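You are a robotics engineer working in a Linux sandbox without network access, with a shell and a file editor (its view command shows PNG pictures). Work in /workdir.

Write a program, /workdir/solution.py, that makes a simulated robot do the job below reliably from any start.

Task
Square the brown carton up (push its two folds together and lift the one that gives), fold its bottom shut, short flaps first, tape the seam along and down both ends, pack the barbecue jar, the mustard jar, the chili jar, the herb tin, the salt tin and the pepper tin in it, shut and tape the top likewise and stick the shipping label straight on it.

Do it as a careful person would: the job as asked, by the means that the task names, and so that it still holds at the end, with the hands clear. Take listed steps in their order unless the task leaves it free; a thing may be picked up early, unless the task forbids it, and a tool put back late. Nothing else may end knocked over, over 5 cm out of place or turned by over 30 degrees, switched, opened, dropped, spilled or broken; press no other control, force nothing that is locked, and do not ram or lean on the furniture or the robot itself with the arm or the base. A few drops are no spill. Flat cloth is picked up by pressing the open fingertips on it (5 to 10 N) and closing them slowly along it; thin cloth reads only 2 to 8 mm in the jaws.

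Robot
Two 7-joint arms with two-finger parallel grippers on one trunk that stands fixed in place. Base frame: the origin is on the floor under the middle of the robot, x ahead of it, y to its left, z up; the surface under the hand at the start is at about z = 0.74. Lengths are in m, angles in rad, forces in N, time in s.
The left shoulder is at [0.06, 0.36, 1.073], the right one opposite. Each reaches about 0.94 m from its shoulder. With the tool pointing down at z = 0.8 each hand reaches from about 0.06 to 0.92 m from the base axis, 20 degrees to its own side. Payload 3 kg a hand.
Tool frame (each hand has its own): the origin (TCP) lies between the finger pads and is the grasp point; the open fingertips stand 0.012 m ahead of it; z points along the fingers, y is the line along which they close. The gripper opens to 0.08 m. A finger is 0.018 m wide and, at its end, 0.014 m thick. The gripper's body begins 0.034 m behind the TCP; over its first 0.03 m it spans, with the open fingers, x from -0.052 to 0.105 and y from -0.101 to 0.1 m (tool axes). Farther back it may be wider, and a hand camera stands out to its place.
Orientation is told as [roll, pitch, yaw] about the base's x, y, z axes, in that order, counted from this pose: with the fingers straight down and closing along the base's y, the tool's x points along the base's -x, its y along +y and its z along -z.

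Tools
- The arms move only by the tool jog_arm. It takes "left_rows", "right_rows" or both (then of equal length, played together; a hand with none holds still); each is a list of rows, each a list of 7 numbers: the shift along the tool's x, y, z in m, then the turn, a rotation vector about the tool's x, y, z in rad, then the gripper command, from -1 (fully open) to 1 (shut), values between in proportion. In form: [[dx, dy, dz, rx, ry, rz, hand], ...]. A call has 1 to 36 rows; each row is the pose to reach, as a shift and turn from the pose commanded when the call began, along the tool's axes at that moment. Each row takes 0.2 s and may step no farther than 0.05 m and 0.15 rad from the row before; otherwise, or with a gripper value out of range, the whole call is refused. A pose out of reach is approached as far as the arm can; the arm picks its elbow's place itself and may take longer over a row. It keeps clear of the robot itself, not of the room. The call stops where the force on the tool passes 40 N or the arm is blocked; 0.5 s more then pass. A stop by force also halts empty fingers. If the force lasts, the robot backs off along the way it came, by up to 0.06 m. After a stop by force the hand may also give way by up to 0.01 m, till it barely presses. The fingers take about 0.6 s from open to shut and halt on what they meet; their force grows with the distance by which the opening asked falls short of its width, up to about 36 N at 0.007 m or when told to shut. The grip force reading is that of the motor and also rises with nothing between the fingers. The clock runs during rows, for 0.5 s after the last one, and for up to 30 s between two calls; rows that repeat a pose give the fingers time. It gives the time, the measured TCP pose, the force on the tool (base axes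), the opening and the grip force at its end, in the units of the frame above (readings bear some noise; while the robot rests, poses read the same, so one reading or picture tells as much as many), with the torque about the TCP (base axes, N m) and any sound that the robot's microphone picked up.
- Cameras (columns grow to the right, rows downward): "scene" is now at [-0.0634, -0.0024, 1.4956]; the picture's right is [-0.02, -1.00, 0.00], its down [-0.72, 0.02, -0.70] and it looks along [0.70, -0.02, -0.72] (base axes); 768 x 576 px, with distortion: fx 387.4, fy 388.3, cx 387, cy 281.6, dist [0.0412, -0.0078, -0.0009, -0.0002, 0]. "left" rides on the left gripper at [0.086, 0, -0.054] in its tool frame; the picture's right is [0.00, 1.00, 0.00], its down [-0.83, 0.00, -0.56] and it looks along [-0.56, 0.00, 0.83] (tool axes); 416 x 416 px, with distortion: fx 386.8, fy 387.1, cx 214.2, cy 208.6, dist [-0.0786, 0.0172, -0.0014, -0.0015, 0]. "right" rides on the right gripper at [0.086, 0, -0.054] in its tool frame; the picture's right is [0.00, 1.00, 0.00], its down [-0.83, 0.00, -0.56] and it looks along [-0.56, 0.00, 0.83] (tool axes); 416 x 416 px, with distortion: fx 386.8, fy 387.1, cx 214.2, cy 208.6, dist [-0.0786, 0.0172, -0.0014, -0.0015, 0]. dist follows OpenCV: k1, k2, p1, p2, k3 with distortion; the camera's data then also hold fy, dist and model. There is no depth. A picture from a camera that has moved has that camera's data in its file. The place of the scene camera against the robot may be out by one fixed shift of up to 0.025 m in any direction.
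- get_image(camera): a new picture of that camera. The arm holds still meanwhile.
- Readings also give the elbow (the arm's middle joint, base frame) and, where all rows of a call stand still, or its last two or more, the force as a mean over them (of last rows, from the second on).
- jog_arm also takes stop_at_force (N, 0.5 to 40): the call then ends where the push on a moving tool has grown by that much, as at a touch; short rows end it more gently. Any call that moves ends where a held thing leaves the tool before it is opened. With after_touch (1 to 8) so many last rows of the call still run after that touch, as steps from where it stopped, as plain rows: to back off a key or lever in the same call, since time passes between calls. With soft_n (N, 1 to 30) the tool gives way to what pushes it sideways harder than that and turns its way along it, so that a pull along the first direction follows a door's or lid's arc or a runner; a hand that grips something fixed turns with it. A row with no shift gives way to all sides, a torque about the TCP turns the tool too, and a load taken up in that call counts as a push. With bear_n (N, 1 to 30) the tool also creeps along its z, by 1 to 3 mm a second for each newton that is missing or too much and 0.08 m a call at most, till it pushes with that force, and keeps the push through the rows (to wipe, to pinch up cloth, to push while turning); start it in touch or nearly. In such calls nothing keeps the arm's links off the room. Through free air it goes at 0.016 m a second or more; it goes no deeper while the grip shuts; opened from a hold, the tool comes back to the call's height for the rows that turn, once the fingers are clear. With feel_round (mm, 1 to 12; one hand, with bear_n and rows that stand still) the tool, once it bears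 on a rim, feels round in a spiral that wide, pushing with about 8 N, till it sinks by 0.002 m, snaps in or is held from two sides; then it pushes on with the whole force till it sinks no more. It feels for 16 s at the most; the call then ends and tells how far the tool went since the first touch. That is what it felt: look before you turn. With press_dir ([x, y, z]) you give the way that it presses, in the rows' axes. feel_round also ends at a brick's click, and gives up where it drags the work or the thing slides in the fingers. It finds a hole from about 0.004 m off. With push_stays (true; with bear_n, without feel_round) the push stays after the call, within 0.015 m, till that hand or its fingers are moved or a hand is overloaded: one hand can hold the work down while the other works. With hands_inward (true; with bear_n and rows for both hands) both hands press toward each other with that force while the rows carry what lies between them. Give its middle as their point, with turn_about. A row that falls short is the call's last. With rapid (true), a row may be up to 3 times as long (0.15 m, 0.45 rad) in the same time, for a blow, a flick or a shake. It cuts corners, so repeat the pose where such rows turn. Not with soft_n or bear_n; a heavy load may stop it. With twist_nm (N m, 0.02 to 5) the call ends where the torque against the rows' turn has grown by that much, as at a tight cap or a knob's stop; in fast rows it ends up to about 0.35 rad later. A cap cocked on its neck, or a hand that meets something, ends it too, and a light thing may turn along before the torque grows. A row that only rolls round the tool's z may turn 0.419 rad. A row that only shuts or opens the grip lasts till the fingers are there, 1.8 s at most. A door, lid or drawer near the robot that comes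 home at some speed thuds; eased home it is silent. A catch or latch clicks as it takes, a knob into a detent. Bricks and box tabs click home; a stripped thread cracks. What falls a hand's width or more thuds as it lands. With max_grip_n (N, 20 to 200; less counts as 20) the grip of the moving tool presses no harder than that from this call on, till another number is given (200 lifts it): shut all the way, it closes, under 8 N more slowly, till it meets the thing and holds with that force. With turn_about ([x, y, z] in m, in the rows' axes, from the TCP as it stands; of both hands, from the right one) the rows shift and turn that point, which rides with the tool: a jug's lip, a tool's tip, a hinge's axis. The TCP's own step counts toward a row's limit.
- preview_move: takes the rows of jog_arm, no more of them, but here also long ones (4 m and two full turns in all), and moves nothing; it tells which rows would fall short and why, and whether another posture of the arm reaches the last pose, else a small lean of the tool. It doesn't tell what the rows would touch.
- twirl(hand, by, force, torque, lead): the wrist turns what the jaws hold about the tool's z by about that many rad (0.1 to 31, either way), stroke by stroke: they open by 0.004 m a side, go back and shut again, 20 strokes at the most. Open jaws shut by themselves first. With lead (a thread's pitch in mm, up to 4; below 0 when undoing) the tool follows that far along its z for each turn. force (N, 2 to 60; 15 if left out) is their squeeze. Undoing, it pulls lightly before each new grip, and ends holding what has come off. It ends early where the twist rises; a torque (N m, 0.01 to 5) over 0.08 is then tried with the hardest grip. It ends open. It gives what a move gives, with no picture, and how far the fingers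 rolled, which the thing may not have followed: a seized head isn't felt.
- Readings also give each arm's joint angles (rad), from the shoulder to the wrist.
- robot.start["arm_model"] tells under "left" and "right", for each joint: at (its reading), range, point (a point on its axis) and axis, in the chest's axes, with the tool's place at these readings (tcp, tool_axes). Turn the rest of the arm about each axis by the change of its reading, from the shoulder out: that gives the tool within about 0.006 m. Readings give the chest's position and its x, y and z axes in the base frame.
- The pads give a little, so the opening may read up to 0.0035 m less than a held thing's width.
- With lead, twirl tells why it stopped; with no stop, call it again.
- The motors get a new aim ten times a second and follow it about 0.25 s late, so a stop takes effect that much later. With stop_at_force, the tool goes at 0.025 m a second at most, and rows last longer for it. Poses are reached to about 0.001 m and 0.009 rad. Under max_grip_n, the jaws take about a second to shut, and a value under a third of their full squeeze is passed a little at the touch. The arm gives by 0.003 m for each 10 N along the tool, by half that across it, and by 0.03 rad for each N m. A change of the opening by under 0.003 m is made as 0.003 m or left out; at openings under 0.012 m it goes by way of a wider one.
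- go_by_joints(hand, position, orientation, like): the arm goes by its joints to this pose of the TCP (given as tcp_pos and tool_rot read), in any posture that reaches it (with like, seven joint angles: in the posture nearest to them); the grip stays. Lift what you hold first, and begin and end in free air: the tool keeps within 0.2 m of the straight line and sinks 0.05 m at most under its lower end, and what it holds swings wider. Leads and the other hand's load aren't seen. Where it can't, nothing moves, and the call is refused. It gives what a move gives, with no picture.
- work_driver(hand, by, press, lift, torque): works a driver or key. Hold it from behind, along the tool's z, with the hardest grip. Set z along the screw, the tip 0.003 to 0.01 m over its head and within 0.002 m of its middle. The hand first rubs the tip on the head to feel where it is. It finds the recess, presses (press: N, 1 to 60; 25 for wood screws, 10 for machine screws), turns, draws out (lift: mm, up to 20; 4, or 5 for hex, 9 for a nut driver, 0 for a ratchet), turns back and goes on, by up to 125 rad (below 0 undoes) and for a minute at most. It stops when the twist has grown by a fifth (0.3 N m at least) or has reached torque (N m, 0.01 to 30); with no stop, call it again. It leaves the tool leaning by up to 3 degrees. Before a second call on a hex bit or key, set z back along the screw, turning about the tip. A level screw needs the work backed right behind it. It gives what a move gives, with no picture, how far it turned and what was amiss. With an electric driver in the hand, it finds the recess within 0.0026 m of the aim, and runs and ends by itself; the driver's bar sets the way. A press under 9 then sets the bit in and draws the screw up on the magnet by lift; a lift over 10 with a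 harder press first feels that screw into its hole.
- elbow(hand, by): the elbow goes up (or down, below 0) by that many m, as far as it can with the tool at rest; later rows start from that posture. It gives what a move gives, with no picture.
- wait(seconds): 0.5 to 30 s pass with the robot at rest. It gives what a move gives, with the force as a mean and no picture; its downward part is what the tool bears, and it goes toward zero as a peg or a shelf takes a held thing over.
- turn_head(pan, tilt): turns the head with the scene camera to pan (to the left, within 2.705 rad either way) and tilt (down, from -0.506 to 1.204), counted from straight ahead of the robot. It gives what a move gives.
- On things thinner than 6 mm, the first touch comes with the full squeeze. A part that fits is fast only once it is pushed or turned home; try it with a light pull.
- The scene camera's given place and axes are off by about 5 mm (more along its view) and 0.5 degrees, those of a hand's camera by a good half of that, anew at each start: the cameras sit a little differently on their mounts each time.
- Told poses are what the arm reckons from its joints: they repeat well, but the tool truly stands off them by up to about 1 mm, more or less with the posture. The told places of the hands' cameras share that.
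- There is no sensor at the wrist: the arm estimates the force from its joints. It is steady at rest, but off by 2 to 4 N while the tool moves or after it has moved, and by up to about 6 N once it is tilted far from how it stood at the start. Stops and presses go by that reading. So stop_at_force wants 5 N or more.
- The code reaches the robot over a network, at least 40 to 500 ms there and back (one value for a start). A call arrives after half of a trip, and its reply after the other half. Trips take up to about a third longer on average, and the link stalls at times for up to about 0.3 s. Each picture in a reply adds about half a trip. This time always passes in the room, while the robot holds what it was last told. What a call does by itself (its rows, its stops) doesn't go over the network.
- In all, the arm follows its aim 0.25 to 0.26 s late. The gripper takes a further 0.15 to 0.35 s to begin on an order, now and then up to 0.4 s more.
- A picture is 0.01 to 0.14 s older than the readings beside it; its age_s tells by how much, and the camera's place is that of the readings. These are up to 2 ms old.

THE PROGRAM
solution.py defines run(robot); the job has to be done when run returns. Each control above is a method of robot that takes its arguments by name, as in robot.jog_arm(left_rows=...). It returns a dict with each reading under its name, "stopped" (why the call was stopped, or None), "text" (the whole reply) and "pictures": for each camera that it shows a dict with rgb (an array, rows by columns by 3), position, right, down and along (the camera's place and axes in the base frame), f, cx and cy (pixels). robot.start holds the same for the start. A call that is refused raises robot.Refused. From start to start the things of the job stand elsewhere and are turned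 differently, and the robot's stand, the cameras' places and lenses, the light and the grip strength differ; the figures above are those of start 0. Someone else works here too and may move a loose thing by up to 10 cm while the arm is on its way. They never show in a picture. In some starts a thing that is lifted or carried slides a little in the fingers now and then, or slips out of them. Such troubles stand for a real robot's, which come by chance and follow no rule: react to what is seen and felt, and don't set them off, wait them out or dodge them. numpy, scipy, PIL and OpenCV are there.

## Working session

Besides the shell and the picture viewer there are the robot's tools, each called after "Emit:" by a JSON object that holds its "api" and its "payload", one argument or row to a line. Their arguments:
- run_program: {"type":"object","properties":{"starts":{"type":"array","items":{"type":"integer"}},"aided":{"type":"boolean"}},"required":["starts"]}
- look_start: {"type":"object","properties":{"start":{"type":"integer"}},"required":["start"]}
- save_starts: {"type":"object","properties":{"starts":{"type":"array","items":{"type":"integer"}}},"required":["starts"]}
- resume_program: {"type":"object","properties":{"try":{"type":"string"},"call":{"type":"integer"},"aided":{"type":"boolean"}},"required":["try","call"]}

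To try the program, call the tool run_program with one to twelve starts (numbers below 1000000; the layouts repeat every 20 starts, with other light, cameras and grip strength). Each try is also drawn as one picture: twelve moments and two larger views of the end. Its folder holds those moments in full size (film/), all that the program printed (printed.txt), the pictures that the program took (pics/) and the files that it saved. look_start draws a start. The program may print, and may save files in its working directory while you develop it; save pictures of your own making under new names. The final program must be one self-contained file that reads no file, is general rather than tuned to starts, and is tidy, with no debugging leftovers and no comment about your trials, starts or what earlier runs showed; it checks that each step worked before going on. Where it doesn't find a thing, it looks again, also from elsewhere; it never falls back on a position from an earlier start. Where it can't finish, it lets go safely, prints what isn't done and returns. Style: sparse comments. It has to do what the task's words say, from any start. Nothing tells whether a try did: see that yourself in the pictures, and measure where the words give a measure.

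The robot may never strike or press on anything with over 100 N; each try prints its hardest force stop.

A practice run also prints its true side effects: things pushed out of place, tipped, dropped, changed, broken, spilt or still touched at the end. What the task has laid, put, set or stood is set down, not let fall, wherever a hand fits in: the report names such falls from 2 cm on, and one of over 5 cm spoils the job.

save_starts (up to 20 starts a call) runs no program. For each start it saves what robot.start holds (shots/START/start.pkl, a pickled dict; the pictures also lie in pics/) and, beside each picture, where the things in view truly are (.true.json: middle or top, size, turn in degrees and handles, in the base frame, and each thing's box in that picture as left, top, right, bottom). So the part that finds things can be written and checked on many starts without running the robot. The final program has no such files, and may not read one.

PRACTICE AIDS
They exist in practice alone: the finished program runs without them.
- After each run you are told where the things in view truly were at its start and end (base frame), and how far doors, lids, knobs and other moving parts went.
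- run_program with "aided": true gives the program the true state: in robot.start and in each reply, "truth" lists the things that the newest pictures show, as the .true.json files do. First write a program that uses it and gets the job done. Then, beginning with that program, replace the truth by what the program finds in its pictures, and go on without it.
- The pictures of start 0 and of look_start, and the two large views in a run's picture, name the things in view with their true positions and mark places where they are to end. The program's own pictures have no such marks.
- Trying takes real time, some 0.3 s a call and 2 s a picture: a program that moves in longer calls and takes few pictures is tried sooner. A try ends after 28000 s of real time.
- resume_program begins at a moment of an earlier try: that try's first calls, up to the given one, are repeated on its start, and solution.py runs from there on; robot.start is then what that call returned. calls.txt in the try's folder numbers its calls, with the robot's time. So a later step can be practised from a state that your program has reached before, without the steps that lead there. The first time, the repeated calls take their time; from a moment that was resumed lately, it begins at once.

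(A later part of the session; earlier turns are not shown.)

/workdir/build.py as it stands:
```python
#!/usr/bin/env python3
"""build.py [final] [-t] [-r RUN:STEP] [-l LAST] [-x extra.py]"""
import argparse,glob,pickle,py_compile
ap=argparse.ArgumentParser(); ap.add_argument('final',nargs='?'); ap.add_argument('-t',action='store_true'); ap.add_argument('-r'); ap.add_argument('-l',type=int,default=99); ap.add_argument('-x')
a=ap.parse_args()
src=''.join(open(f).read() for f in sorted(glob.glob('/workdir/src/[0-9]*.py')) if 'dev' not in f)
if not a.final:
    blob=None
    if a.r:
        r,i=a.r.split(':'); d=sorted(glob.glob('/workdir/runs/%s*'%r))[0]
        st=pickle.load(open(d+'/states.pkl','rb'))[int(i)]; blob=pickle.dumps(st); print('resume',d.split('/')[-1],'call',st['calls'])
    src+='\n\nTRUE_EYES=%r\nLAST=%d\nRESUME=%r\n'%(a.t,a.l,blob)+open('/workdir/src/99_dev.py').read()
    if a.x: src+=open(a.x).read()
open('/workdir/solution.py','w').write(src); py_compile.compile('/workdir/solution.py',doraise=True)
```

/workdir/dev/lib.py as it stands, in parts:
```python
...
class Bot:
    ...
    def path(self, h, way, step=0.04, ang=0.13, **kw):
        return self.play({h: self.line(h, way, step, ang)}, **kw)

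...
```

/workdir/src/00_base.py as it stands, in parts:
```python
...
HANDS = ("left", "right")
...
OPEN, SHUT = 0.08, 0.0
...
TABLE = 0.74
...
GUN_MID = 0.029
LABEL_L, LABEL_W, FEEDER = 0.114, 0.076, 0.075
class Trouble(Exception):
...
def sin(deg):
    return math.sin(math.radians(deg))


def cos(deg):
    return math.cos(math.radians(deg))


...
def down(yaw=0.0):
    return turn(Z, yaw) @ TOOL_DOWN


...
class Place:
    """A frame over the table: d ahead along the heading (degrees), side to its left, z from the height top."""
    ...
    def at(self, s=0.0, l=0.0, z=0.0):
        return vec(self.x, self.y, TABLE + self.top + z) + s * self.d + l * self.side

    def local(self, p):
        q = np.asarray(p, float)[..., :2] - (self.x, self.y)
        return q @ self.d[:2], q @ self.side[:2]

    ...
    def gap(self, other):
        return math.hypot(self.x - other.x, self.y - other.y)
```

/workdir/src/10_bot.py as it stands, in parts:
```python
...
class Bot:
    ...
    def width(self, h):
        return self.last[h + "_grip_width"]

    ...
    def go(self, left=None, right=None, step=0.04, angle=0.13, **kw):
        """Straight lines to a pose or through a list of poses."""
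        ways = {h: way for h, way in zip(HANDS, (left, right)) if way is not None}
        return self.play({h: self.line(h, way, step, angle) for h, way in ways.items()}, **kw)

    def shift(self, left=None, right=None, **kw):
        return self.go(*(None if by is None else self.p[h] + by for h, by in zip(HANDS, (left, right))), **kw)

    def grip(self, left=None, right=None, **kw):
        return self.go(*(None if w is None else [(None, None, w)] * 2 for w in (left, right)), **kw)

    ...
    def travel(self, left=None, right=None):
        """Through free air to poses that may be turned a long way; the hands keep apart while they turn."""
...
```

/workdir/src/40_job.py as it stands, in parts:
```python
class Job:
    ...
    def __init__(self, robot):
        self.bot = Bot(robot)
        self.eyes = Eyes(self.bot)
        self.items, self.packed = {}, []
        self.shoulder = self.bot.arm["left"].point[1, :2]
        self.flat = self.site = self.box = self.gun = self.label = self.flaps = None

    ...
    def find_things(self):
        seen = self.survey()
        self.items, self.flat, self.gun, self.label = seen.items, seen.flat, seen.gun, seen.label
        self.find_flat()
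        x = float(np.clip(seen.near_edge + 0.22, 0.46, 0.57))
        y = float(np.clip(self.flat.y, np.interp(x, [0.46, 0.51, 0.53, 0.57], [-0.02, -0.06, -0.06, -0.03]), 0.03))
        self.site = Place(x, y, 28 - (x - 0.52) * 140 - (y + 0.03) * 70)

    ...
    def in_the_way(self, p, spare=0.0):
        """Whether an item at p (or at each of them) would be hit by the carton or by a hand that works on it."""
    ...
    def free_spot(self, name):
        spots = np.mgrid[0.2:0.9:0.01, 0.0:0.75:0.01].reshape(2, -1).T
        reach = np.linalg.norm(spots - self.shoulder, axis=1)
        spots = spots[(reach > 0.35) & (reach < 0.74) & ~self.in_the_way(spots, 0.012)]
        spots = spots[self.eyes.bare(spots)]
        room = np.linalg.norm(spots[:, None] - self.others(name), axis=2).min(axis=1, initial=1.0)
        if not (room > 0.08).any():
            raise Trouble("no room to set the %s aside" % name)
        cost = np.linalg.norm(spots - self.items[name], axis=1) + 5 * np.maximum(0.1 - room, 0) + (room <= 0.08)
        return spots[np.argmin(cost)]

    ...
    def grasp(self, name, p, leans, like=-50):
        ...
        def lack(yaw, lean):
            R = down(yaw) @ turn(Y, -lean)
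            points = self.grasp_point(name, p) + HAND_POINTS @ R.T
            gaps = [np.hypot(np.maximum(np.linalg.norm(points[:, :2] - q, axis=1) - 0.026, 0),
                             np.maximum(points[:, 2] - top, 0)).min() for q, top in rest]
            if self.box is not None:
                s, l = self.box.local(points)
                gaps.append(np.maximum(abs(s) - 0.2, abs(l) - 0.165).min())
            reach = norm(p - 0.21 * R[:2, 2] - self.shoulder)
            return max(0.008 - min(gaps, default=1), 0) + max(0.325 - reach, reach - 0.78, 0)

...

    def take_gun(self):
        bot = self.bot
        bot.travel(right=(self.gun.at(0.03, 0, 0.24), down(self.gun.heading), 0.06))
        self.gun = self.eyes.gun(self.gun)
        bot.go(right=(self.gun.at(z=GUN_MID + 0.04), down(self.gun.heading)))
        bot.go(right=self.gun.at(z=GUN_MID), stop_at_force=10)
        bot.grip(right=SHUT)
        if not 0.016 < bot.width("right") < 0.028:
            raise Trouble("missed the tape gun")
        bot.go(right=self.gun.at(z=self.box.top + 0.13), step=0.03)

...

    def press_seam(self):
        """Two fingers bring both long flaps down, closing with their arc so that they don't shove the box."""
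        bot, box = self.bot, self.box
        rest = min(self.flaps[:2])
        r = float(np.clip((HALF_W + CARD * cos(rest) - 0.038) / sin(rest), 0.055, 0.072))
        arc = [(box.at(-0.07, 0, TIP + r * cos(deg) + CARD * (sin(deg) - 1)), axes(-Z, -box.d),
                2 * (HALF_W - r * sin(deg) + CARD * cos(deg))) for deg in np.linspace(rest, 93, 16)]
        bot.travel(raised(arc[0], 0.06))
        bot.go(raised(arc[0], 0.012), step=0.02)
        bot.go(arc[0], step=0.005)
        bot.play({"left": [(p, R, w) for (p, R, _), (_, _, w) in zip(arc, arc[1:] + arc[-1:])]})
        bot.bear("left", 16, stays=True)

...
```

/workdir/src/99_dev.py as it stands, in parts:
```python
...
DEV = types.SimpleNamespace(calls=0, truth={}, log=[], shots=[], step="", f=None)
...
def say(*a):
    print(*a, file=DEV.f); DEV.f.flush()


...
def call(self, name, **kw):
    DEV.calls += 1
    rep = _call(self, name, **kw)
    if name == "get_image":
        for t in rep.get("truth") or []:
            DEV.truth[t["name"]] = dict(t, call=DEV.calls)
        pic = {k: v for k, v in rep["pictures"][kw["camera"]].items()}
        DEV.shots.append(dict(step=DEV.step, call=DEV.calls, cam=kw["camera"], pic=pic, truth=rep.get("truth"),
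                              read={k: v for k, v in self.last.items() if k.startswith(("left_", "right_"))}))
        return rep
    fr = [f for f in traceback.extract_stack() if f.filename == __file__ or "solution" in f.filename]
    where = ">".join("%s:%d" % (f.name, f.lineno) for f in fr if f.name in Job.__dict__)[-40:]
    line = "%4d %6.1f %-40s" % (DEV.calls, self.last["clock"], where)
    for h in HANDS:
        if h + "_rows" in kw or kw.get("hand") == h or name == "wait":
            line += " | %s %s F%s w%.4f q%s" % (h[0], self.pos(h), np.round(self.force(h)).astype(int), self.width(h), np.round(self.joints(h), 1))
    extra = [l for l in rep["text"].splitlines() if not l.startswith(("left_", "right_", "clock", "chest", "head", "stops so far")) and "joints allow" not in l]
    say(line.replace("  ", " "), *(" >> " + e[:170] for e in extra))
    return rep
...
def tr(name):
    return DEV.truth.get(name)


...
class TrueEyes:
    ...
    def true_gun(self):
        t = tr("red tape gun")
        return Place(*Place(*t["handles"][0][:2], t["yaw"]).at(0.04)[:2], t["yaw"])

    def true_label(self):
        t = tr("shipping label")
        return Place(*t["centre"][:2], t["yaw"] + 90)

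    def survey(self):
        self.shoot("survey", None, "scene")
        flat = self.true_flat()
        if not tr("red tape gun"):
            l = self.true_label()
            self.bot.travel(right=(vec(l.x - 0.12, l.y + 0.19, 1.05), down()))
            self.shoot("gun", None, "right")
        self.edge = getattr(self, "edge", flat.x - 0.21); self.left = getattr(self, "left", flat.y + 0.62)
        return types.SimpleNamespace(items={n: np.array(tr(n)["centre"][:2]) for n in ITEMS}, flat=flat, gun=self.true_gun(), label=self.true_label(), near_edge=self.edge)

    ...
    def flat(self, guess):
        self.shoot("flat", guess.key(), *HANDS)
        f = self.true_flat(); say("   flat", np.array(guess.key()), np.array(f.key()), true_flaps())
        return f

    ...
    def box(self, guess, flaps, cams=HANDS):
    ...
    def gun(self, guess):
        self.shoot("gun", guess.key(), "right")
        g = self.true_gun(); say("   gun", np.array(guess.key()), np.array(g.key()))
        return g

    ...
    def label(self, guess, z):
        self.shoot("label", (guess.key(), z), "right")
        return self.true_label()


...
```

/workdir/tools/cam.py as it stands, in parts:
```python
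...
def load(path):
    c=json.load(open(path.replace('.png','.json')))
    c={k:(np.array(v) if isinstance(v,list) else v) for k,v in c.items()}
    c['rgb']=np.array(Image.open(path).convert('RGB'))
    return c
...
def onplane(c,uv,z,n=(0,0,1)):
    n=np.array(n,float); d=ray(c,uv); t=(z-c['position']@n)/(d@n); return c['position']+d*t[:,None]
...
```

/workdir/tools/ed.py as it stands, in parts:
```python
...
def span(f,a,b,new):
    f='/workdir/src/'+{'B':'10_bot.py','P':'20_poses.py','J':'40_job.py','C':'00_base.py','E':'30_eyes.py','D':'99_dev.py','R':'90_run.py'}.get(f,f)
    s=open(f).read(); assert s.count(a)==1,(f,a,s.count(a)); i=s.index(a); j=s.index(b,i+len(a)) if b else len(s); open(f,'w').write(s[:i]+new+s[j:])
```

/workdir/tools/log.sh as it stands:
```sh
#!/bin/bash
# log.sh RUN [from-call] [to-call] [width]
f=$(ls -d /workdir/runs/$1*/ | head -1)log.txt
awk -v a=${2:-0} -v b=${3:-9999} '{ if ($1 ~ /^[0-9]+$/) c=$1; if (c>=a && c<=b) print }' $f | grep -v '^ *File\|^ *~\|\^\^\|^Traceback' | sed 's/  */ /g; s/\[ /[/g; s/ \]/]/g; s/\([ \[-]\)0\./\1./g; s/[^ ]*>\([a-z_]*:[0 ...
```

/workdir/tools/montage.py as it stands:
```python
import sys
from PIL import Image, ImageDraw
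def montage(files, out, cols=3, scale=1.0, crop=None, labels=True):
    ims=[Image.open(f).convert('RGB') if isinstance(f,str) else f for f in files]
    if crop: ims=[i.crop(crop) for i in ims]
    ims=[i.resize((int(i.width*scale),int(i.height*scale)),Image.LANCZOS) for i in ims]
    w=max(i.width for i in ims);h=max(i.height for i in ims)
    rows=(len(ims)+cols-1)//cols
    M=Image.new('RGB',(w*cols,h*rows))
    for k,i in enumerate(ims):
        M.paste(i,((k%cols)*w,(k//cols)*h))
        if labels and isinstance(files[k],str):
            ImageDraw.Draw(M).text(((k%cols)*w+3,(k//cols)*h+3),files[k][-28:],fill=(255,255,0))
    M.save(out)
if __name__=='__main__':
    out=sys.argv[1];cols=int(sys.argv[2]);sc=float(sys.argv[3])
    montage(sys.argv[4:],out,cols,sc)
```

View /workdir/start0/pics/000_scene.png

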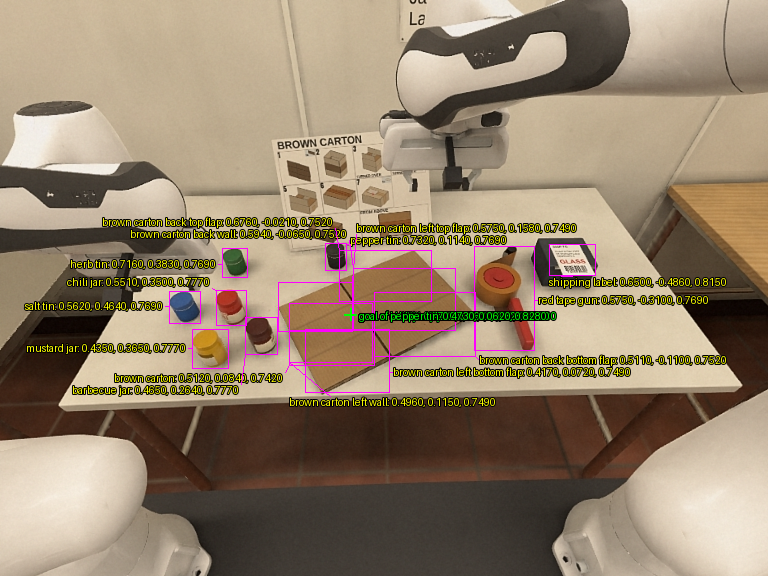

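```bash
cd /workdir && python3 - <<'E'
import json,glob,pickle
for r in ('047_start0','047_start11','042_start4'):
    S=pickle.load(open('runs/%s/shots.pkl'%r,'rb'))
    for s in S:
        L=[t for t in s['truth'] or [] if 'leaf' in t['name']]
        if L: print(r,s['cam'],s.get('what'),L[0]); break
import os
for s in (8,11,19):
    f=glob.glob('shots/%d/pics/*scene.true.json'%s)[0]
    d=json.load(open(f)); print([t for t in (d if isinstance(d,list) else d['things']) if 'leaf' in t['name']])
E
sed -n 1,40p tools/pics.py
```

```text
047_start0 left item {'name': 'leaflet', 'centre': [0.908, 0.057, 0.873], 'size': [0.42, 0.193, 0.265], 'yaw': -82.0, 'tilt': 0, 'foot_top_z': [0.74, 1.005]}
047_start11 left item {'name': 'leaflet', 'centre': [0.781, -0.097, 0.873], 'size': [0.42, 0.193, 0.265], 'yaw': -81.0, 'tilt': 0, 'foot_top_z': [0.74, 1.005]}
042_start4 left item {'name': 'leaflet', 'centre': [0.964, -0.05, 0.873], 'size': [0.42, 0.193, 0.265], 'yaw': -90.0, 'tilt': 0, 'foot_top_z': [0.74, 1.005]}
[{'name': 'leaflet', 'centre': [0.863, -0.087, 0.873], 'size': [0.42, 0.193, 0.265], 'yaw': -85.0, 'tilt': 0, 'foot_top_z': [0.74, 1.005], 'box': [265, 86, 432, 216]}]
[{'name': 'leaflet', 'centre': [0.781, -0.097, 0.873], 'size': [0.42, 0.193, 0.265], 'yaw': -81.0, 'tilt': 0, 'foot_top_z': [0.74, 1.005], 'box': [258, 17, 435, 168]}]
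[{'name': 'leaflet', 'centre': [0.924, 0.057, 0.873], 'size': [0.42, 0.193, 0.265], 'yaw': -82.0, 'tilt': 0, 'foot_top_z': [0.74, 1.005], 'box': [323, 142, 443, 235]}]
import sys,glob,os
sys.path.insert(0,'/workdir/tools')
from montage import montage
from PIL import Image, ImageDraw
import argparse
ap=argparse.ArgumentParser(); ap.add_argument('-r',default=None); ap.add_argument('-c',type=int,default=4); ap.add_argument('-s',type=float,default=1.0)
ap.add_argument('-n',default=None); ap.add_argument('-o',default='/workdir/v/a.png'); ap.add_argument('--crop',default='180,100,600,440'); ap.add_argument('--cam',default='')
a=ap.parse_args()
d=sorted(glob.glob('/workdir/runs/*'))[-1] if a.r is None else glob.glob('/workdir/runs/%s*'%a.r)[0]
fs=[f for f in sorted(glob.glob(d+'/pics/*.png'),key=lambda f:int(os.path.basename(f).split('_')[0])) if not os.path.basename(f).startswith('000') and a.cam in os.path.basename(f)]
if a.n: fs=eval('fs[%s]'%a.n) if ':' in a.n else [fs[int(k)] for k in a.n.split(',')]
ims=[]
for f in fs:
    im=Image.open(f).convert('RGB')
    im=im.crop(tuple(map(int,a.crop.split(',')))) if 'scene' in f else im.rotate(180)
    ImageDraw.Draw(im).text((2,2),os.path.basename(f)[:-4],fill=(255,0,0)); ims.append(im)
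montage(ims,a.o,min(a.c,len(ims)),a.s); print(len(ims),'pics')
```

```bash
cd /workdir && cat tools/cam.py; python3 - <<'E'
import pickle,cv2,numpy as np
S=pickle.load(open('runs/047_start0/shots.pkl','rb'))
s=S[0]; im=cv2.imdecode(np.frombuffer(s['pic']['rgb'],np.uint8),1)
print({k:v for k,v in s['pic'].items() if k!='rgb'})
c=im[110:300,230:470][:,:,::-1]
cv2.imwrite('v/a.png',cv2.resize(c,None,fx=4,fy=4,interpolation=cv2.INTER_CUBIC))
E
```

```text
import json, numpy as np, cv2
from PIL import Image
def load(path):
    c=json.load(open(path.replace('.png','.json')))
    c={k:(np.array(v) if isinstance(v,list) else v) for k,v in c.items()}
    c['rgb']=np.array(Image.open(path).convert('RGB'))
    return c
def K(c): return np.array([[c['f'],0,c['cx']],[0,c.get('fy',c['f']),c['cy']],[0,0,1]])
def proj(c,P):
    P=np.atleast_2d(P)-c['position']; Q=np.c_[P@c['right'],P@c['down'],P@c['along']]
    return cv2.projectPoints(Q.reshape(-1,1,3),np.zeros(3),np.zeros(3),K(c),np.array(c['dist'],float))[0].reshape(-1,2)
def ray(c,uv):
    n=cv2.undistortPoints(np.array(uv,float).reshape(-1,1,2),K(c),np.array(c['dist'],float)).reshape(-1,2)
    return n[:,:1]*c['right']+n[:,1:]*c['down']+c['along']
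def onplane(c,uv,z,n=(0,0,1)):
    n=np.array(n,float); d=ray(c,uv); t=(z-c['position']@n)/(d@n); return c['position']+d*t[:,None]
def rectify(c,o,ex,ey,xr,yr,res=0.0005,grid=0.01):
    """plane view: ex to the right, ey up"""
    o,ex,ey=map(lambda a:np.array(a,float),(o,ex,ey))
    xs=np.arange(xr[0],xr[1],res); ys=np.arange(yr[1],yr[0],-res)
    gx,gy=np.meshgrid(xs,ys); P=o+gx.reshape(-1,1)*ex+gy.reshape(-1,1)*ey
    uv=proj(c,P).reshape(len(ys),len(xs),2).astype(np.float32)
    im=cv2.remap(c['rgb'],uv[...,0],uv[...,1],cv2.INTER_CUBIC)
    if grid:
        ov=im.copy()
        for k in range(int(np.ceil(xr[0]/grid)),int(xr[1]/grid)+1):
            u=int(round((k*grid-xr[0])/res)); cv2.line(ov,(u,0),(u,len(ys)),(255,0,0) if k==0 else (0,255,255) if k%5==0 else (0,120,255),1)
        for k in range(int(np.ceil(yr[0]/grid)),int(yr[1]/grid)+1):
            u=int(round((yr[1]-k*grid)/res)); cv2.line(ov,(0,u),(len(xs),u),(255,0,0) if k==0 else (0,255,255) if k%5==0 else (0,120,255),1)
        im=cv2.addWeighted(im,0.7,ov,0.3,0)
    return Image.fromarray(im)
{'position': array([-0.0634, -0.0023,  1.4955]), 'right': array([-0.0236, -0.9997,  0.    ]), 'down': array([-0.716 ,  0.0168, -0.6979]), 'along': array([ 0.6977, -0.0165, -0.7162]), 'f': 387.4, 'cx': 387.0, 'cy': 281.6, 'fy': 388.3, 'dist': array([ 0.0412, -0.0078, -0.0009, -0.0002,  0.    ]), 'model': 'radial', 'age_s': 0.019}
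```

View /workdir/v/a.png

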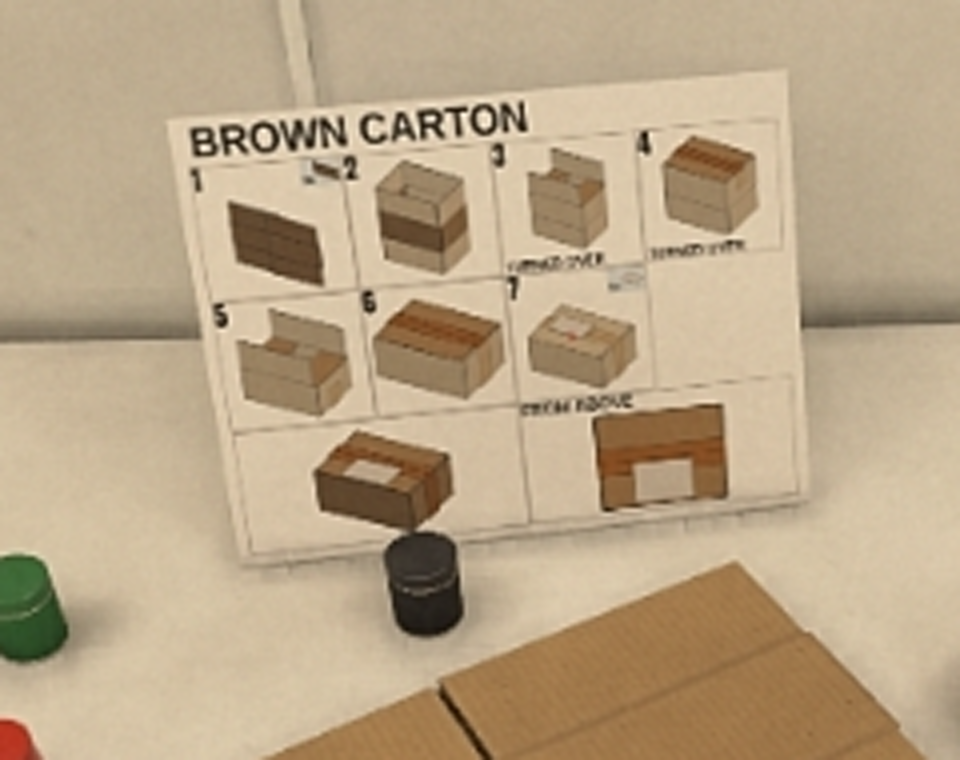

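```bash
cd /workdir && python3 - <<'E'
import pickle,sys,numpy as np
sys.path.insert(0,'tools'); from cam import *
c=pickle.load(open('runs/047_start0/shots.pkl','rb'))[0]['pic']
print(onplane(c,[(271.75,140),(426.75,127.5)],1.005)); print(onplane(c,[(290.75,250.75),(432,234.5)],0.742))
E
```

```text
[[ 0.95438796  0.28516049  1.005     ]
 [ 1.02275661 -0.14120831  1.005     ]]
[[ 0.80325439  0.25966535  0.742     ]
 [ 0.86903214 -0.1627525   0.742     ]]
```

```bash
cd /workdir && python3 - <<'E'
import sys; sys.path.insert(0,'tools'); from ed import *
sub('J',"self.flat = self.site = self.box = self.gun = self.label = self.flaps = None","self.flat = self.site = self.box = self.gun = self.label = self.leaflet = self.flaps = None")
sub('J',"        self.items, self.flat, self.gun, self.label = seen.items, seen.flat, seen.gun, seen.label\n","        self.items, self.flat, self.gun, self.label, self.leaflet = seen.items, seen.flat, seen.gun, seen.label, seen.leaflet\n")
sub('J',"""        spots = spots[(reach > 0.35) & (reach < 0.74) & ~self.in_the_way(spots, 0.012)]
""","""        s, l = self.leaflet.local(spots)
        spots = spots[(reach > 0.35) & (reach < 0.74) & ((s < -0.07) | (l > 0.29)) & ~self.in_the_way(spots, 0.012)]
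""")
sub('J',"""            if self.box is not None:
                s, l = self.box.local(points)
""","""            s, l = self.leaflet.local(points)
            gaps.append(np.maximum(0.577 * (points[:, 2] - TABLE) - s, abs(l) - 0.21).min() - 0.012)
            if self.box is not None:
                s, l = self.box.local(points)
""")
sub('J',"bot.go(right=self.gun.at(z=GUN_MID), stop_at_force=10)","bot.go(right=self.gun.at(z=GUN_MID), stop_at_force=22)")
sub('D',"gun=self.true_gun(), label=self.true_label(), near_edge=self.edge)","gun=self.true_gun(), label=self.true_label(), near_edge=self.edge, leaflet=leaflet)")
sub('D',"        self.edge = getattr(self,","""        t = tr("leaflet")
        leaflet = Place(*Place(*t["centre"][:2], t["yaw"] + 90).at(-0.075)[:2], t["yaw"] + 90) if t else Place(flat.x + 0.27, flat.y + 0.05, 5)
        self.edge = getattr(self,""")
sub('D',"    for h in HANDS:\n        vars(job.bot.arm[h])","    job.leaflet = job.leaflet or Place(job.site.x + 0.25, job.site.y - 0.05, 8)\n    for h in HANDS:\n        vars(job.bot.arm[h])")
E
./build.py -t -r 047_start11:5
```

```text
resume 047_start11 call 143
```

Emit:
{"api": "resume_program", "payload": {
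  "try": "047_start11",
  "call": 143,
  "aided": true
}}

```text
start 11: the program ran to its end; ended at 401 s after 20 calls; force stops 1, the hardest at 40 N; side effects: mo carton back bottom is still touched; mo carton front bottom is still touched; picture: runs/048_start11/film.png
truly, at the start (base frame, m): barbecue jar middle [0.346, 0.262, 0.777], turned 147.0 degrees; brown carton inside top [0.375, -0.048, 0.828], turned -75.0 degrees; mustard jar middle [0.427, 0.173, 0.777], turned 6.0 degrees; chili jar middle [0.569, 0.246, 0.777], turned 2.0 degrees; herb tin middle [0.301, 0.145, 0.769], turned 83.0 degrees; salt tin middle [0.552, 0.141, 0.769], turned -26.0 degrees; pepper tin middle [0.481, 0.309, 0.769], turned 132.0 degrees; shipping label middle [0.437, -0.573, 0.815], turned -99.0 degrees; brown carton back top flap middle [0.551, -0.178, 0.752], turned to 0.0 degrees (shut 90.0, open 0.0); brown carton back wall middle [0.461, -0.202, 0.752], turned to 178.0 degrees (shut 90.0, open 0.0); brown carton back bottom flap middle [0.37, -0.225, 0.752], turned to 0.0 degrees (shut 90.0, open 0.0); leaflet middle [0.781, -0.097, 0.873], turned -81.0 degrees; brown carton front top flap middle [0.509, -0.014, 0.742], turned to 0.0 degrees (shut 90.0, open 0.0); brown carton left top flap middle [0.496, 0.019, 0.749], turned to 0.0 degrees (shut 90.0, open 0.0); brown carton left wall middle [0.409, -0.003, 0.749], turned to 2.0 degrees (shut 90.0, open 0.0); brown carton front bottom flap middle [0.327, -0.061, 0.742], turned to 0.0 degrees (shut 90.0, open 0.0)
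truly, at the end (base frame, m): brown carton middle [0.403, 0.048, 0.876], turned -143.0 degrees; barbecue jar middle [0.346, 0.262, 0.777], turned 147.0 degrees; brown carton inside top [0.455, -0.022, 0.921], turned -143.0 degrees; mustard jar middle [0.411, 0.38, 0.777], turned 6.0 degrees; chili jar middle [0.569, 0.246, 0.777], turned 2.0 degrees; herb tin middle [0.508, 0.411, 0.769], turned 81.0 degrees; salt tin middle [0.658, 0.19, 0.769], turned -28.0 degrees; pepper tin middle [0.481, 0.309, 0.769], turned 132.0 degrees; shipping label middle [0.437, -0.573, 0.815], turned -99.0 degrees; brown carton right bottom flap middle [0.391, -0.07, 0.923], turned to 89.7 degrees (shut 90.0, open 0.0); brown carton back bottom flap middle [0.479, -0.059, 0.928], turned to 88.5 degrees (shut 90.0, open 0.0); red tape gun middle [0.551, -0.433, 0.769], turned 0.0 degrees; brown carton front bottom flap middle [0.429, 0.013, 0.928], turned to 88.7 degrees (shut 90.0, open 0.0); brown carton right wall middle [0.356, -0.096, 0.876], turned to 89.0 degrees (shut 90.0, open 0.0); label feeder middle [0.463, -0.577, 0.777], turned -99.0 degrees; brown carton right top flap middle [0.356, -0.096, 0.787], turned to 0.0 degrees (shut 90.0, open 0.0)
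truly, parts that move: brown carton back top flap turns from 90 (shut) to 0 (open) degrees: 0 at the start, -0.5 to 2.2 on the way, 2.2 at the end; brown carton back wall turns from 90 (shut) to 0 (open) degrees: 178 at the start, 47.5 to 178 on the way, 91 at the end; brown carton back bottom flap turns from 90 (shut) to 0 (open) degrees: 0 at the start, -108.6 to 90.3 on the way, 88.5 at the end; brown carton front top flap turns from 90 (shut) to 0 (open) degrees: 0 at the start, 0 to 2.1 on the way, -0 at the end; brown carton left top flap turns from 90 (shut) to 0 (open) degrees: 0 at the start, 0 to 0 on the way, -0 at the end; brown carton left wall turns from 90 (shut) to 0 (open) degrees: 2 at the start, 2 to 132.5 on the way, 89 at the end; brown carton front bottom flap turns from 90 (shut) to 0 (open) degrees: 0 at the start, -112.5 to 90.3 on the way, 88.7 at the end; brown carton left bottom flap turns from 90 (shut) to 0 (open) degrees: 0 at the start, -0.1 to 109.8 on the way, 89.7 at the end
FAILED in tape the bottom Trouble('a move fell short (stopped in row 1 (right hand): the force on the tool passed its limit at 40 N (the readings are from after the stop); the commanded pose is now the measured one)')
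```

```bash
cd /workdir && tools/log.sh 048 155 999 260; python3 tools/pics.py -r 048 -n=-3: -c 3
```

```text
 155 388.1 take_gun:764 | r [.618 -.363 1.129] F[0 0 1] w0.0800 q[-. .1 -. 1.8 .2 1.4 -2.3]
 156 393.0 take_gun:764 | r [.528 -.45 .98] F[-1 0 2] w0.0600 q[-.1 -.1 -.1 2.4 -. .8 -.2]
 157 394.1 take_gun:764 | r [.529 -.45 .98] F[-1 0 2] w0.0600 q[-.1 -.1 -.1 2.4 -. .8 -.2]
 gun [.498 -.45 .] [.498 -.45 .]
 159 396.6 take_gun:766 | r [.498 -.451 .809] F[0 0 1] w0.0600 q[-.2 .3 -. 2.6 . .3 -.2]
 160 398.9 take_gun:767 | r [.497 -.45 .781] F[0 0 2] w0.0600 q[-.2 .4 -. 2.5 . .2 -.2] >> stopped in row 1 (right hand): the force on the tool passed its limit at 40 N (the readings are from after the stop); the commanded pose is now the measured one
 step()
 self.take_gun()
 bot.go(right=self.gun.at(z=GUN_MID), stop_at_force=22)
 return self.play({h: self.line(h, way, step, angle) for h, way in ways.items()}, **kw)
 raise Trouble("a move fell short (%s)" % (reply["stopped"] or "out of reach"))
<run_path>.Trouble: a move fell short (stopped in row 1 (right hand): the force on the tool passed its limit at 40 N (the readings are from after the stop); the commanded pose is now the measured one)

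 bbf=88.5 fbf=88.7 rbf=89.7 rtf=0 rw=89
3 pics
```

View /workdir/v/a.png

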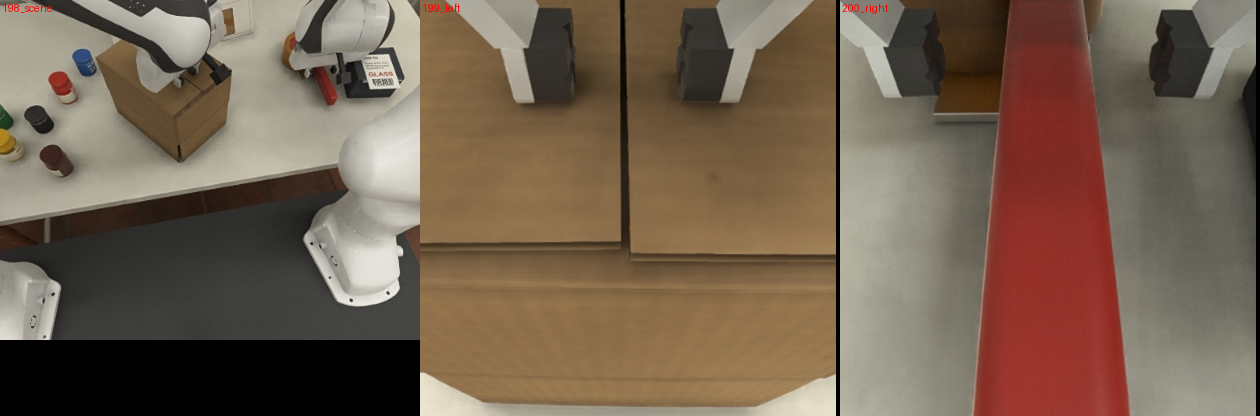

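```bash
cd /workdir && python3 - <<'E'
import json,glob,pickle,numpy as np,math
for r in ('048_start11','047_start11'):
  for s in pickle.load(open('runs/%s/shots.pkl'%r,'rb')):
    L=[t for t in s['truth'] or [] if 'feeder' in t['name'] or 'gun' in t['name']]
    if len(L)>1: print(L); break
for s in range(20):
    T={}
    for f in glob.glob('shots/%d/pics/*.true.json'%s):
        d=json.load(open(f)); T.update({t['name']:t for t in (d if isinstance(d,list) else d['things'])})
    g,l=T.get('red tape gun'),T.get('shipping label')
    if g and l:
        h=math.radians(g['yaw']); d=np.array([math.cos(h),math.sin(h)]); n=np.array([-d[1],d[0]])
        G=np.array(g['handles'][0][:2])+0.04*d; r=np.array(l['centre'][:2])-G
        print(s,G.round(3),g['yaw'],'label rel',round(r@d,3),round(r@n,3),l['yaw']+90-g['yaw'])
    else: print(s,'gun' if g else '', l and l['centre'])
E
```

```text
[{'name': 'red tape gun', 'centre': [0.551, -0.433, 0.769], 'size': [0.307, 0.125, 0.058], 'yaw': 0.0, 'tilt': 0, 'foot_top_z': [0.74, 0.798], 'handles': [[0.458, -0.45, 0.769]]}, {'name': 'label feeder', 'centre': [0.463, -0.577, 0.777], 'size': [0.12, 0.118, 0.075], 'yaw': -99.0, 'tilt': 0, 'foot_top_z': [0.74, 0.815]}]
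[{'name': 'label feeder', 'centre': [0.463, -0.577, 0.777], 'size': [0.12, 0.118, 0.075], 'yaw': -99.0, 'tilt': 0, 'foot_top_z': [0.74, 0.815]}, {'name': 'red tape gun', 'centre': [0.551, -0.433, 0.769], 'size': [0.307, 0.125, 0.058], 'yaw': 0.0, 'tilt': 0, 'foot_top_z': [0.74, 0.798], 'handles': [[0.458, -0.45, 0.769]]}]
0 [ 0.521 -0.328] 0.0 label rel 0.129 -0.158 -1.0
1  [0.626, -0.569, 0.815]
2  [0.61, -0.41, 0.815]
3  [0.66, -0.41, 0.815]
4 [ 0.534 -0.387] 10.0 label rel 0.102 -0.143 -10.0
5  [0.56, -0.56, 0.815]
6  [0.583, -0.546, 0.815]
7  [0.71, -0.51, 0.815]
8 [ 0.499 -0.407] 12.0 label rel -0.039 -0.178 4.0
9  [0.446, -0.664, 0.815]
10  [0.66, -0.46, 0.815]
11  [0.437, -0.573, 0.815]
12 [ 0.536 -0.402] 1.0 label rel 0.102 -0.209 23.0
13 [ 0.484 -0.387] 10.0 label rel 0.102 -0.143 -10.0
14 [ 0.534 -0.437] 10.0 label rel 0.102 -0.143 -10.0
15  [0.54, -0.457, 0.815]
16  [0.66, -0.56, 0.815]
17  [0.524, -0.514, 0.815]
18  [0.56, -0.41, 0.815]
19 [ 0.548 -0.324] -1.0 label rel 0.095 -0.17 0.0
```

```bash
cd /workdir && python3 - <<'E'
import sys; sys.path.insert(0,'tools'); from ed import *
span('J',"    def take_gun(self):","    def press_seam(self):",'''    def grip_gun(self, height):
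        bot = self.bot
        bot.go(right=(self.gun.at(z=height + 0.03), down(self.gun.heading), 0.06))
        bot.go(right=self.gun.at(z=height), stop_at_force=15)
        bot.grip(right=SHUT)
        if not 0.014 < bot.width("right") < 0.028:
            raise Trouble("missed the tape gun")

    def slide_gun(self, to):
        """Moves the gun over the table by the top of its handle, where the hand passes over the label feeder."""
        bot, height = self.bot, FEEDER - 0.03
        self.grip_gun(height)
        bot.go(right=to.at(z=height), step=0.008)
        bot.grip(right=0.06)
        self.gun = to

    def feeder_overlap(self, gun):
        rim = self.label.at(0.026) + np.mgrid[-0.06:0.061:0.01, -0.06:0.061:0.01].reshape(2, -1).T @ [self.label.d, self.label.side]
        s, l = gun.local(rim)
        return max(0.0, 0.11 + l[abs(s) < 0.045].max(initial=-1.0))

    def find_gun(self):
        self.bot.travel(right=(self.gun.at(0.03, 0, 0.24), down(self.gun.heading), 0.06))
        self.gun = self.eyes.gun(self.gun)

    def take_gun(self):
        self.find_gun()
        self.gun_home, aside = self.gun, self.feeder_overlap(self.gun)
        if aside:
            self.slide_gun(Place(*self.gun.at(0, aside)[:2], self.gun.heading))
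            self.find_gun()
        self.grip_gun(GUN_MID)
        self.bot.go(right=self.gun.at(z=self.box.top + 0.13), step=0.03)

    def return_gun(self):
        bot = self.bot
        bot.travel(right=(self.gun.at(z=self.box.top + 0.1), down(self.gun.heading)))
        bot.go(right=self.gun.at(z=GUN_MID + 0.018))
        bot.go(right=self.gun.at(z=GUN_MID - 0.002), stop_at_force=8, may_stop=True)
        bot.grip(right=0.06)
        if self.gun.gap(self.gun_home) > 0.015:
            self.slide_gun(self.gun_home)
        bot.shift(right=Z * 0.25)

''')
E
./build.py -t -r 048_start11:5
```

```text
resume 048_start11 call 143
```

Emit:
{"api": "resume_program", "payload": {
  "try": "047_start11",
  "call": 143,
  "aided": true
}}

```text
start 11: the program ran to its end; ended at 414 s after 28 calls; force stops 1, the hardest at 40 N; side effects: mo carton back bottom is still touched; mo carton front bottom is still touched; mo gun is still touched; picture: runs/049_start11/film.png
truly, at the start (base frame, m): barbecue jar middle [0.346, 0.262, 0.777], turned 147.0 degrees; brown carton inside top [0.375, -0.048, 0.828], turned -75.0 degrees; mustard jar middle [0.427, 0.173, 0.777], turned 6.0 degrees; chili jar middle [0.569, 0.246, 0.777], turned 2.0 degrees; herb tin middle [0.301, 0.145, 0.769], turned 83.0 degrees; salt tin middle [0.552, 0.141, 0.769], turned -26.0 degrees; pepper tin middle [0.481, 0.309, 0.769], turned 132.0 degrees; shipping label middle [0.437, -0.573, 0.815], turned -99.0 degrees; brown carton back top flap middle [0.551, -0.178, 0.752], turned to 0.0 degrees (shut 90.0, open 0.0); brown carton back wall middle [0.461, -0.202, 0.752], turned to 178.0 degrees (shut 90.0, open 0.0); brown carton back bottom flap middle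 [0.37, -0.225, 0.752], turned to 0.0 degrees (shut 90.0, open 0.0); leaflet middle [0.781, -0.097, 0.873], turned -81.0 degrees; brown carton front top flap middle [0.509, -0.014, 0.742], turned to 0.0 degrees (shut 90.0, open 0.0); brown carton left top flap middle [0.496, 0.019, 0.749], turned to 0.0 degrees (shut 90.0, open 0.0); brown carton left wall middle [0.409, -0.003, 0.749], turned to 2.0 degrees (shut 90.0, open 0.0); brown carton front bottom flap middle [0.327, -0.061, 0.742], turned to 0.0 degrees (shut 90.0, open 0.0)
truly, at the end (base frame, m): brown carton middle [0.403, 0.048, 0.876], turned -143.0 degrees; barbecue jar middle [0.346, 0.262, 0.777], turned 147.0 degrees; brown carton inside top [0.455, -0.021, 0.921], turned -143.0 degrees; mustard jar middle [0.411, 0.38, 0.777], turned 6.0 degrees; chili jar middle [0.569, 0.246, 0.777], turned 2.0 degrees; herb tin middle [0.508, 0.411, 0.769], turned 81.0 degrees; salt tin middle [0.658, 0.19, 0.769], turned -28.0 degrees; pepper tin middle [0.481, 0.309, 0.769], turned 132.0 degrees; shipping label middle [0.437, -0.573, 0.815], turned -99.0 degrees; brown carton right bottom flap middle [0.391, -0.07, 0.923], turned to 89.7 degrees (shut 90.0, open 0.0); brown carton back bottom flap middle [0.479, -0.058, 0.928], turned to 88.6 degrees (shut 90.0, open 0.0); brown carton right wall middle [0.356, -0.095, 0.876], turned to 88.9 degrees (shut 90.0, open 0.0); brown carton front bottom flap middle [0.429, 0.014, 0.928], turned to 88.8 degrees (shut 90.0, open 0.0); red tape gun middle [0.552, -0.39, 0.769], turned 0.0 degrees; label feeder middle [0.463, -0.577, 0.777], turned -99.0 degrees; brown carton right top flap middle [0.356, -0.095, 0.787], turned to 0.0 degrees (shut 90.0, open 0.0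)
truly, parts that move: brown carton back top flap turns from 90 (shut) to 0 (open) degrees: 0 at the start, 0 to 1.7 on the way, 1.7 at the end; brown carton back wall turns from 90 (shut) to 0 (open) degrees: 178 at the start, 91.1 to 178 on the way, 91.1 at the end; brown carton back bottom flap turns from 90 (shut) to 0 (open) degrees: 0 at the start, 0 to 90.3 on the way, 88.6 at the end; brown carton front top flap turns from 90 (shut) to 0 (open) degrees: 0 at the start, 0 to 0.6 on the way, 0.6 at the end; brown carton left top flap turns from 90 (shut) to 0 (open) degrees: 0 at the start, 0 to 0 on the way, 0 at the end; brown carton left wall turns from 90 (shut) to 0 (open) degrees: 2 at the start, 2 to 88.8 on the way, 88.8 at the end; brown carton front bottom flap turns from 90 (shut) to 0 (open) degrees: 0 at the start, 0 to 90.3 on the way, 88.8 at the end; brown carton left bottom flap turns from 90 (shut) to 0 (open) degrees: 87.9 at the start, 87.9 to 90 on the way, 89.7 at the end
FAILED in tape the bottom Trouble('a move fell short (stopped in row 1 (right hand): the force on the tool passed its limit at 40 N (the readings are from after the stop); the commanded pose is now the measured one)')
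```

```bash
cd /workdir && tools/log.sh 049 159 999 200 | head -20; python3 tools/pics.py -r 049 -n=-3: -c 3
```

```text
 159 397.4 grip_gun:764 | r [.498 -.45 .815] F[-1 0 1] w0.0600 q[-.2 .2 -. 2.6 . .3 -.2]
 160 399.5 grip_gun:765 | r [.498 -.45 .786] F[0 0 2] w0.0600 q[-.2 .3 -. 2.6 . .2 -.2]
 161 401.6 grip_gun:766 | r [.498 -.45 .786] F[-1 0 2] w0.0217 q[-.2 .3 -. 2.5 . .3 -.2]
 162 403.9 slide_gun:774 | r [.498 -.406 .786] F[-2 0 5] w0.0217 q[-.1 .3 -. 2.6 . .2 -.1]
 163 405.5 slide_gun:775 | r [.498 -.406 .785] F[0 -1 2] w0.0597 q[-.1 .3 -. 2.6 . .2 -.1]
 164 407.4 find_gun:784 | r [.527 -.406 .981] F[0 0 1] w0.0597 q[-. -.1 -.1 2.5 -. .8 -.1]
 165 408.5 find_gun:784 | r [.528 -.407 .979] F[0 0 2] w0.0597 q[-. -.1 -.1 2.4 -. .8 -.1]
 gun [.498 -.406 .] [.498 -.45 .]
 167 410.9 grip_gun:764 | r [.498 -.45 .799] F[-1 0 2] w0.0597 q[-.1 .3 -.1 2.6 .1 .3 -.3]
 168 412.1 grip_gun:765 | r [.498 -.45 .798] F[-1 0 2] w0.0597 q[-.1 .3 -.1 2.6 .1 .3 -.3] >> stopped in row 1 (right hand): the force on the tool passed its limit at 40 N (the readings are from after
 step()
 self.take_gun()
 self.grip_gun(GUN_MID)
 bot.go(right=self.gun.at(z=height), stop_at_force=15)
 return self.play({h: self.line(h, way, step, angle) for h, way in ways.items()}, **kw)
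 raise Trouble("a move fell short (%s)" % (reply["stopped"] or "out of reach"))
<run_path>.Trouble: a move fell short (stopped in row 1 (right hand): the force on the tool passed its limit at 40 N (the readings are from after the stop); the commanded pose is now the measured one)

 bbf=88.6 fbf=88.8 rbf=89.7 rtf=0 rw=88.9
3 pics
```

View /workdir/v/a.png

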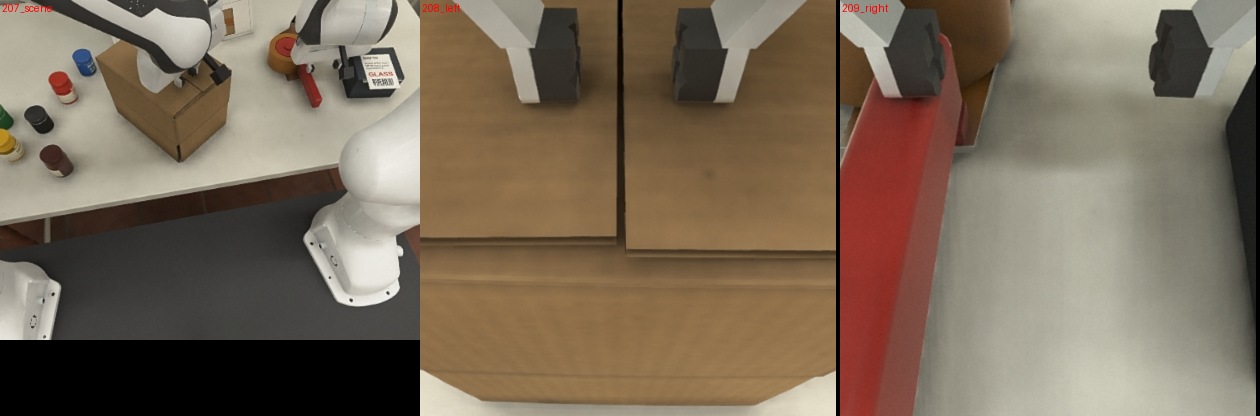

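```bash
cd /workdir && python3 - <<'E'
import sys; sys.path.insert(0,'tools'); from ed import *
sub('D','''        g = self.true_gun(); say("   gun"''','''        g = self.true_gun() if tr("red tape gun")["call"] == DEV.calls else guess; say("   gun"''')
sub('J',"bot.go(right=(self.gun.at(z=height + 0.03), down(self.gun.heading), 0.06))","bot.go(right=(self.gun.at(z=0.066), down(self.gun.heading), 0.06))")
E
./build.py -t -r 048_start11:5
```

```text
resume 048_start11 call 143
```

Emit:
{"api": "resume_program", "payload": {
  "try": "047_start11",
  "call": 143,
  "aided": true
}}

```text
start 11: the program ran to its end; ended at 523 s after 74 calls; force stops 0; side effects: mo carton back top is still touched; mo carton front top is still touched; mo barbecue is still touched; picture: runs/050_start11/film.png
truly, at the start (base frame, m): barbecue jar middle [0.346, 0.262, 0.777], turned 147.0 degrees; brown carton inside top [0.375, -0.048, 0.828], turned -75.0 degrees; mustard jar middle [0.427, 0.173, 0.777], turned 6.0 degrees; chili jar middle [0.569, 0.246, 0.777], turned 2.0 degrees; herb tin middle [0.301, 0.145, 0.769], turned 83.0 degrees; salt tin middle [0.552, 0.141, 0.769], turned -26.0 degrees; pepper tin middle [0.481, 0.309, 0.769], turned 132.0 degrees; shipping label middle [0.437, -0.573, 0.815], turned -99.0 degrees; brown carton back top flap middle [0.551, -0.178, 0.752], turned to 0.0 degrees (shut 90.0, open 0.0); brown carton back wall middle [0.461, -0.202, 0.752], turned to 178.0 degrees (shut 90.0, open 0.0); brown carton back bottom flap middle [0.37, -0.225, 0.752], turned to 0.0 degrees (shut 90.0, open 0.0); leaflet middle [0.781, -0.097, 0.873], turned -81.0 degrees; brown carton front top flap middle [0.509, -0.014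, 0.742], turned to 0.0 degrees (shut 90.0, open 0.0); brown carton left top flap middle [0.496, 0.019, 0.749], turned to 0.0 degrees (shut 90.0, open 0.0); brown carton left wall middle [0.409, -0.003, 0.749], turned to 2.0 degrees (shut 90.0, open 0.0); brown carton front bottom flap middle [0.327, -0.061, 0.742], turned to 0.0 degrees (shut 90.0, open 0.0)
truly, at the end (base frame, m): brown carton middle [0.407, 0.046, 0.792], turned 36.0 degrees; mustard jar middle [0.411, 0.38, 0.777], turned 6.0 degrees; chili jar middle [0.569, 0.246, 0.777], turned 2.0 degrees; herb tin middle [0.508, 0.411, 0.769], turned 81.0 degrees; salt tin middle [0.658, 0.19, 0.769], turned -28.0 degrees; shipping label middle [0.437, -0.573, 0.815], turned -99.0 degrees; brown carton front top flap middle [0.407, 0.046, 0.886], turned to 0.2 degrees (shut 90.0, open 0.0); brown carton back top flap middle [0.511, -0.092, 0.886], turned to 1.0 degrees (shut 90.0, open 0.0); brown carton back wall middle [0.511, -0.093, 0.792], turned to 90.8 degrees (shut 90.0, open 0.0); brown carton back bottom flap middle [0.486, -0.058, 0.742], turned to 90.1 degrees (shut 90.0, open 0.0); brown carton right bottom flap middle [0.523, 0.023, 0.746], turned to 89.9 degrees (shut 90.0, open 0.0); brown carton left bottom flap middle [0.395, -0.069, 0.746], turned to 89.9 degrees (shut 90.0, open 0.0); brown carton right top flap middle [0.557, 0.049, 0.882], turned to 0.0 degrees (shut 90.0, open 0.0); brown carton left top flap middle [0.361, -0.096, 0.882], turned to -0.0 degrees (shut 90.0, open 0.0); brown carton right wall middle [0.557, 0.049, 0.792], turned to 89.2 degrees (shut 90.0, open 0.0); brown carton left wall middle [0.361, -0.096, 0.792], turned to 89.2 degrees (shut 90.0, open 0.0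)
truly, parts that move: brown carton back top flap turns from 90 (shut) to 0 (open) degrees: 0 at the start, 0 to 1.6 on the way, 1 at the end; brown carton back wall turns from 90 (shut) to 0 (open) degrees: 178 at the start, 90.8 to 178 on the way, 90.8 at the end; brown carton back bottom flap turns from 90 (shut) to 0 (open) degrees: 0 at the start, 0 to 90.3 on the way, 90.1 at the end; brown carton front top flap turns from 90 (shut) to 0 (open) degrees: 0 at the start, -2.7 to 1.4 on the way, 0.2 at the end; brown carton left top flap turns from 90 (shut) to 0 (open) degrees: 0 at the start, 0 to 0 on the way, -0 at the end; brown carton left wall turns from 90 (shut) to 0 (open) degrees: 2 at the start, 2 to 89.2 on the way, 89.2 at the end; brown carton front bottom flap turns from 90 (shut) to 0 (open) degrees: 0 at the start, 0 to 90.3 on the way, 90.2 at the end; brown carton left bottom flap turns from 90 (shut) to 0 (open) degrees: 87.9 at the start, 87.9 to 90 on the way, 89.9 at the end
tape [True, True, True] False 62
FAILED in turn the carton upright Trouble('a move fell short (stopped in row 12 (left hand): the arm was blocked (forearm on something outside); the commanded pose is now the measured one)')
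```

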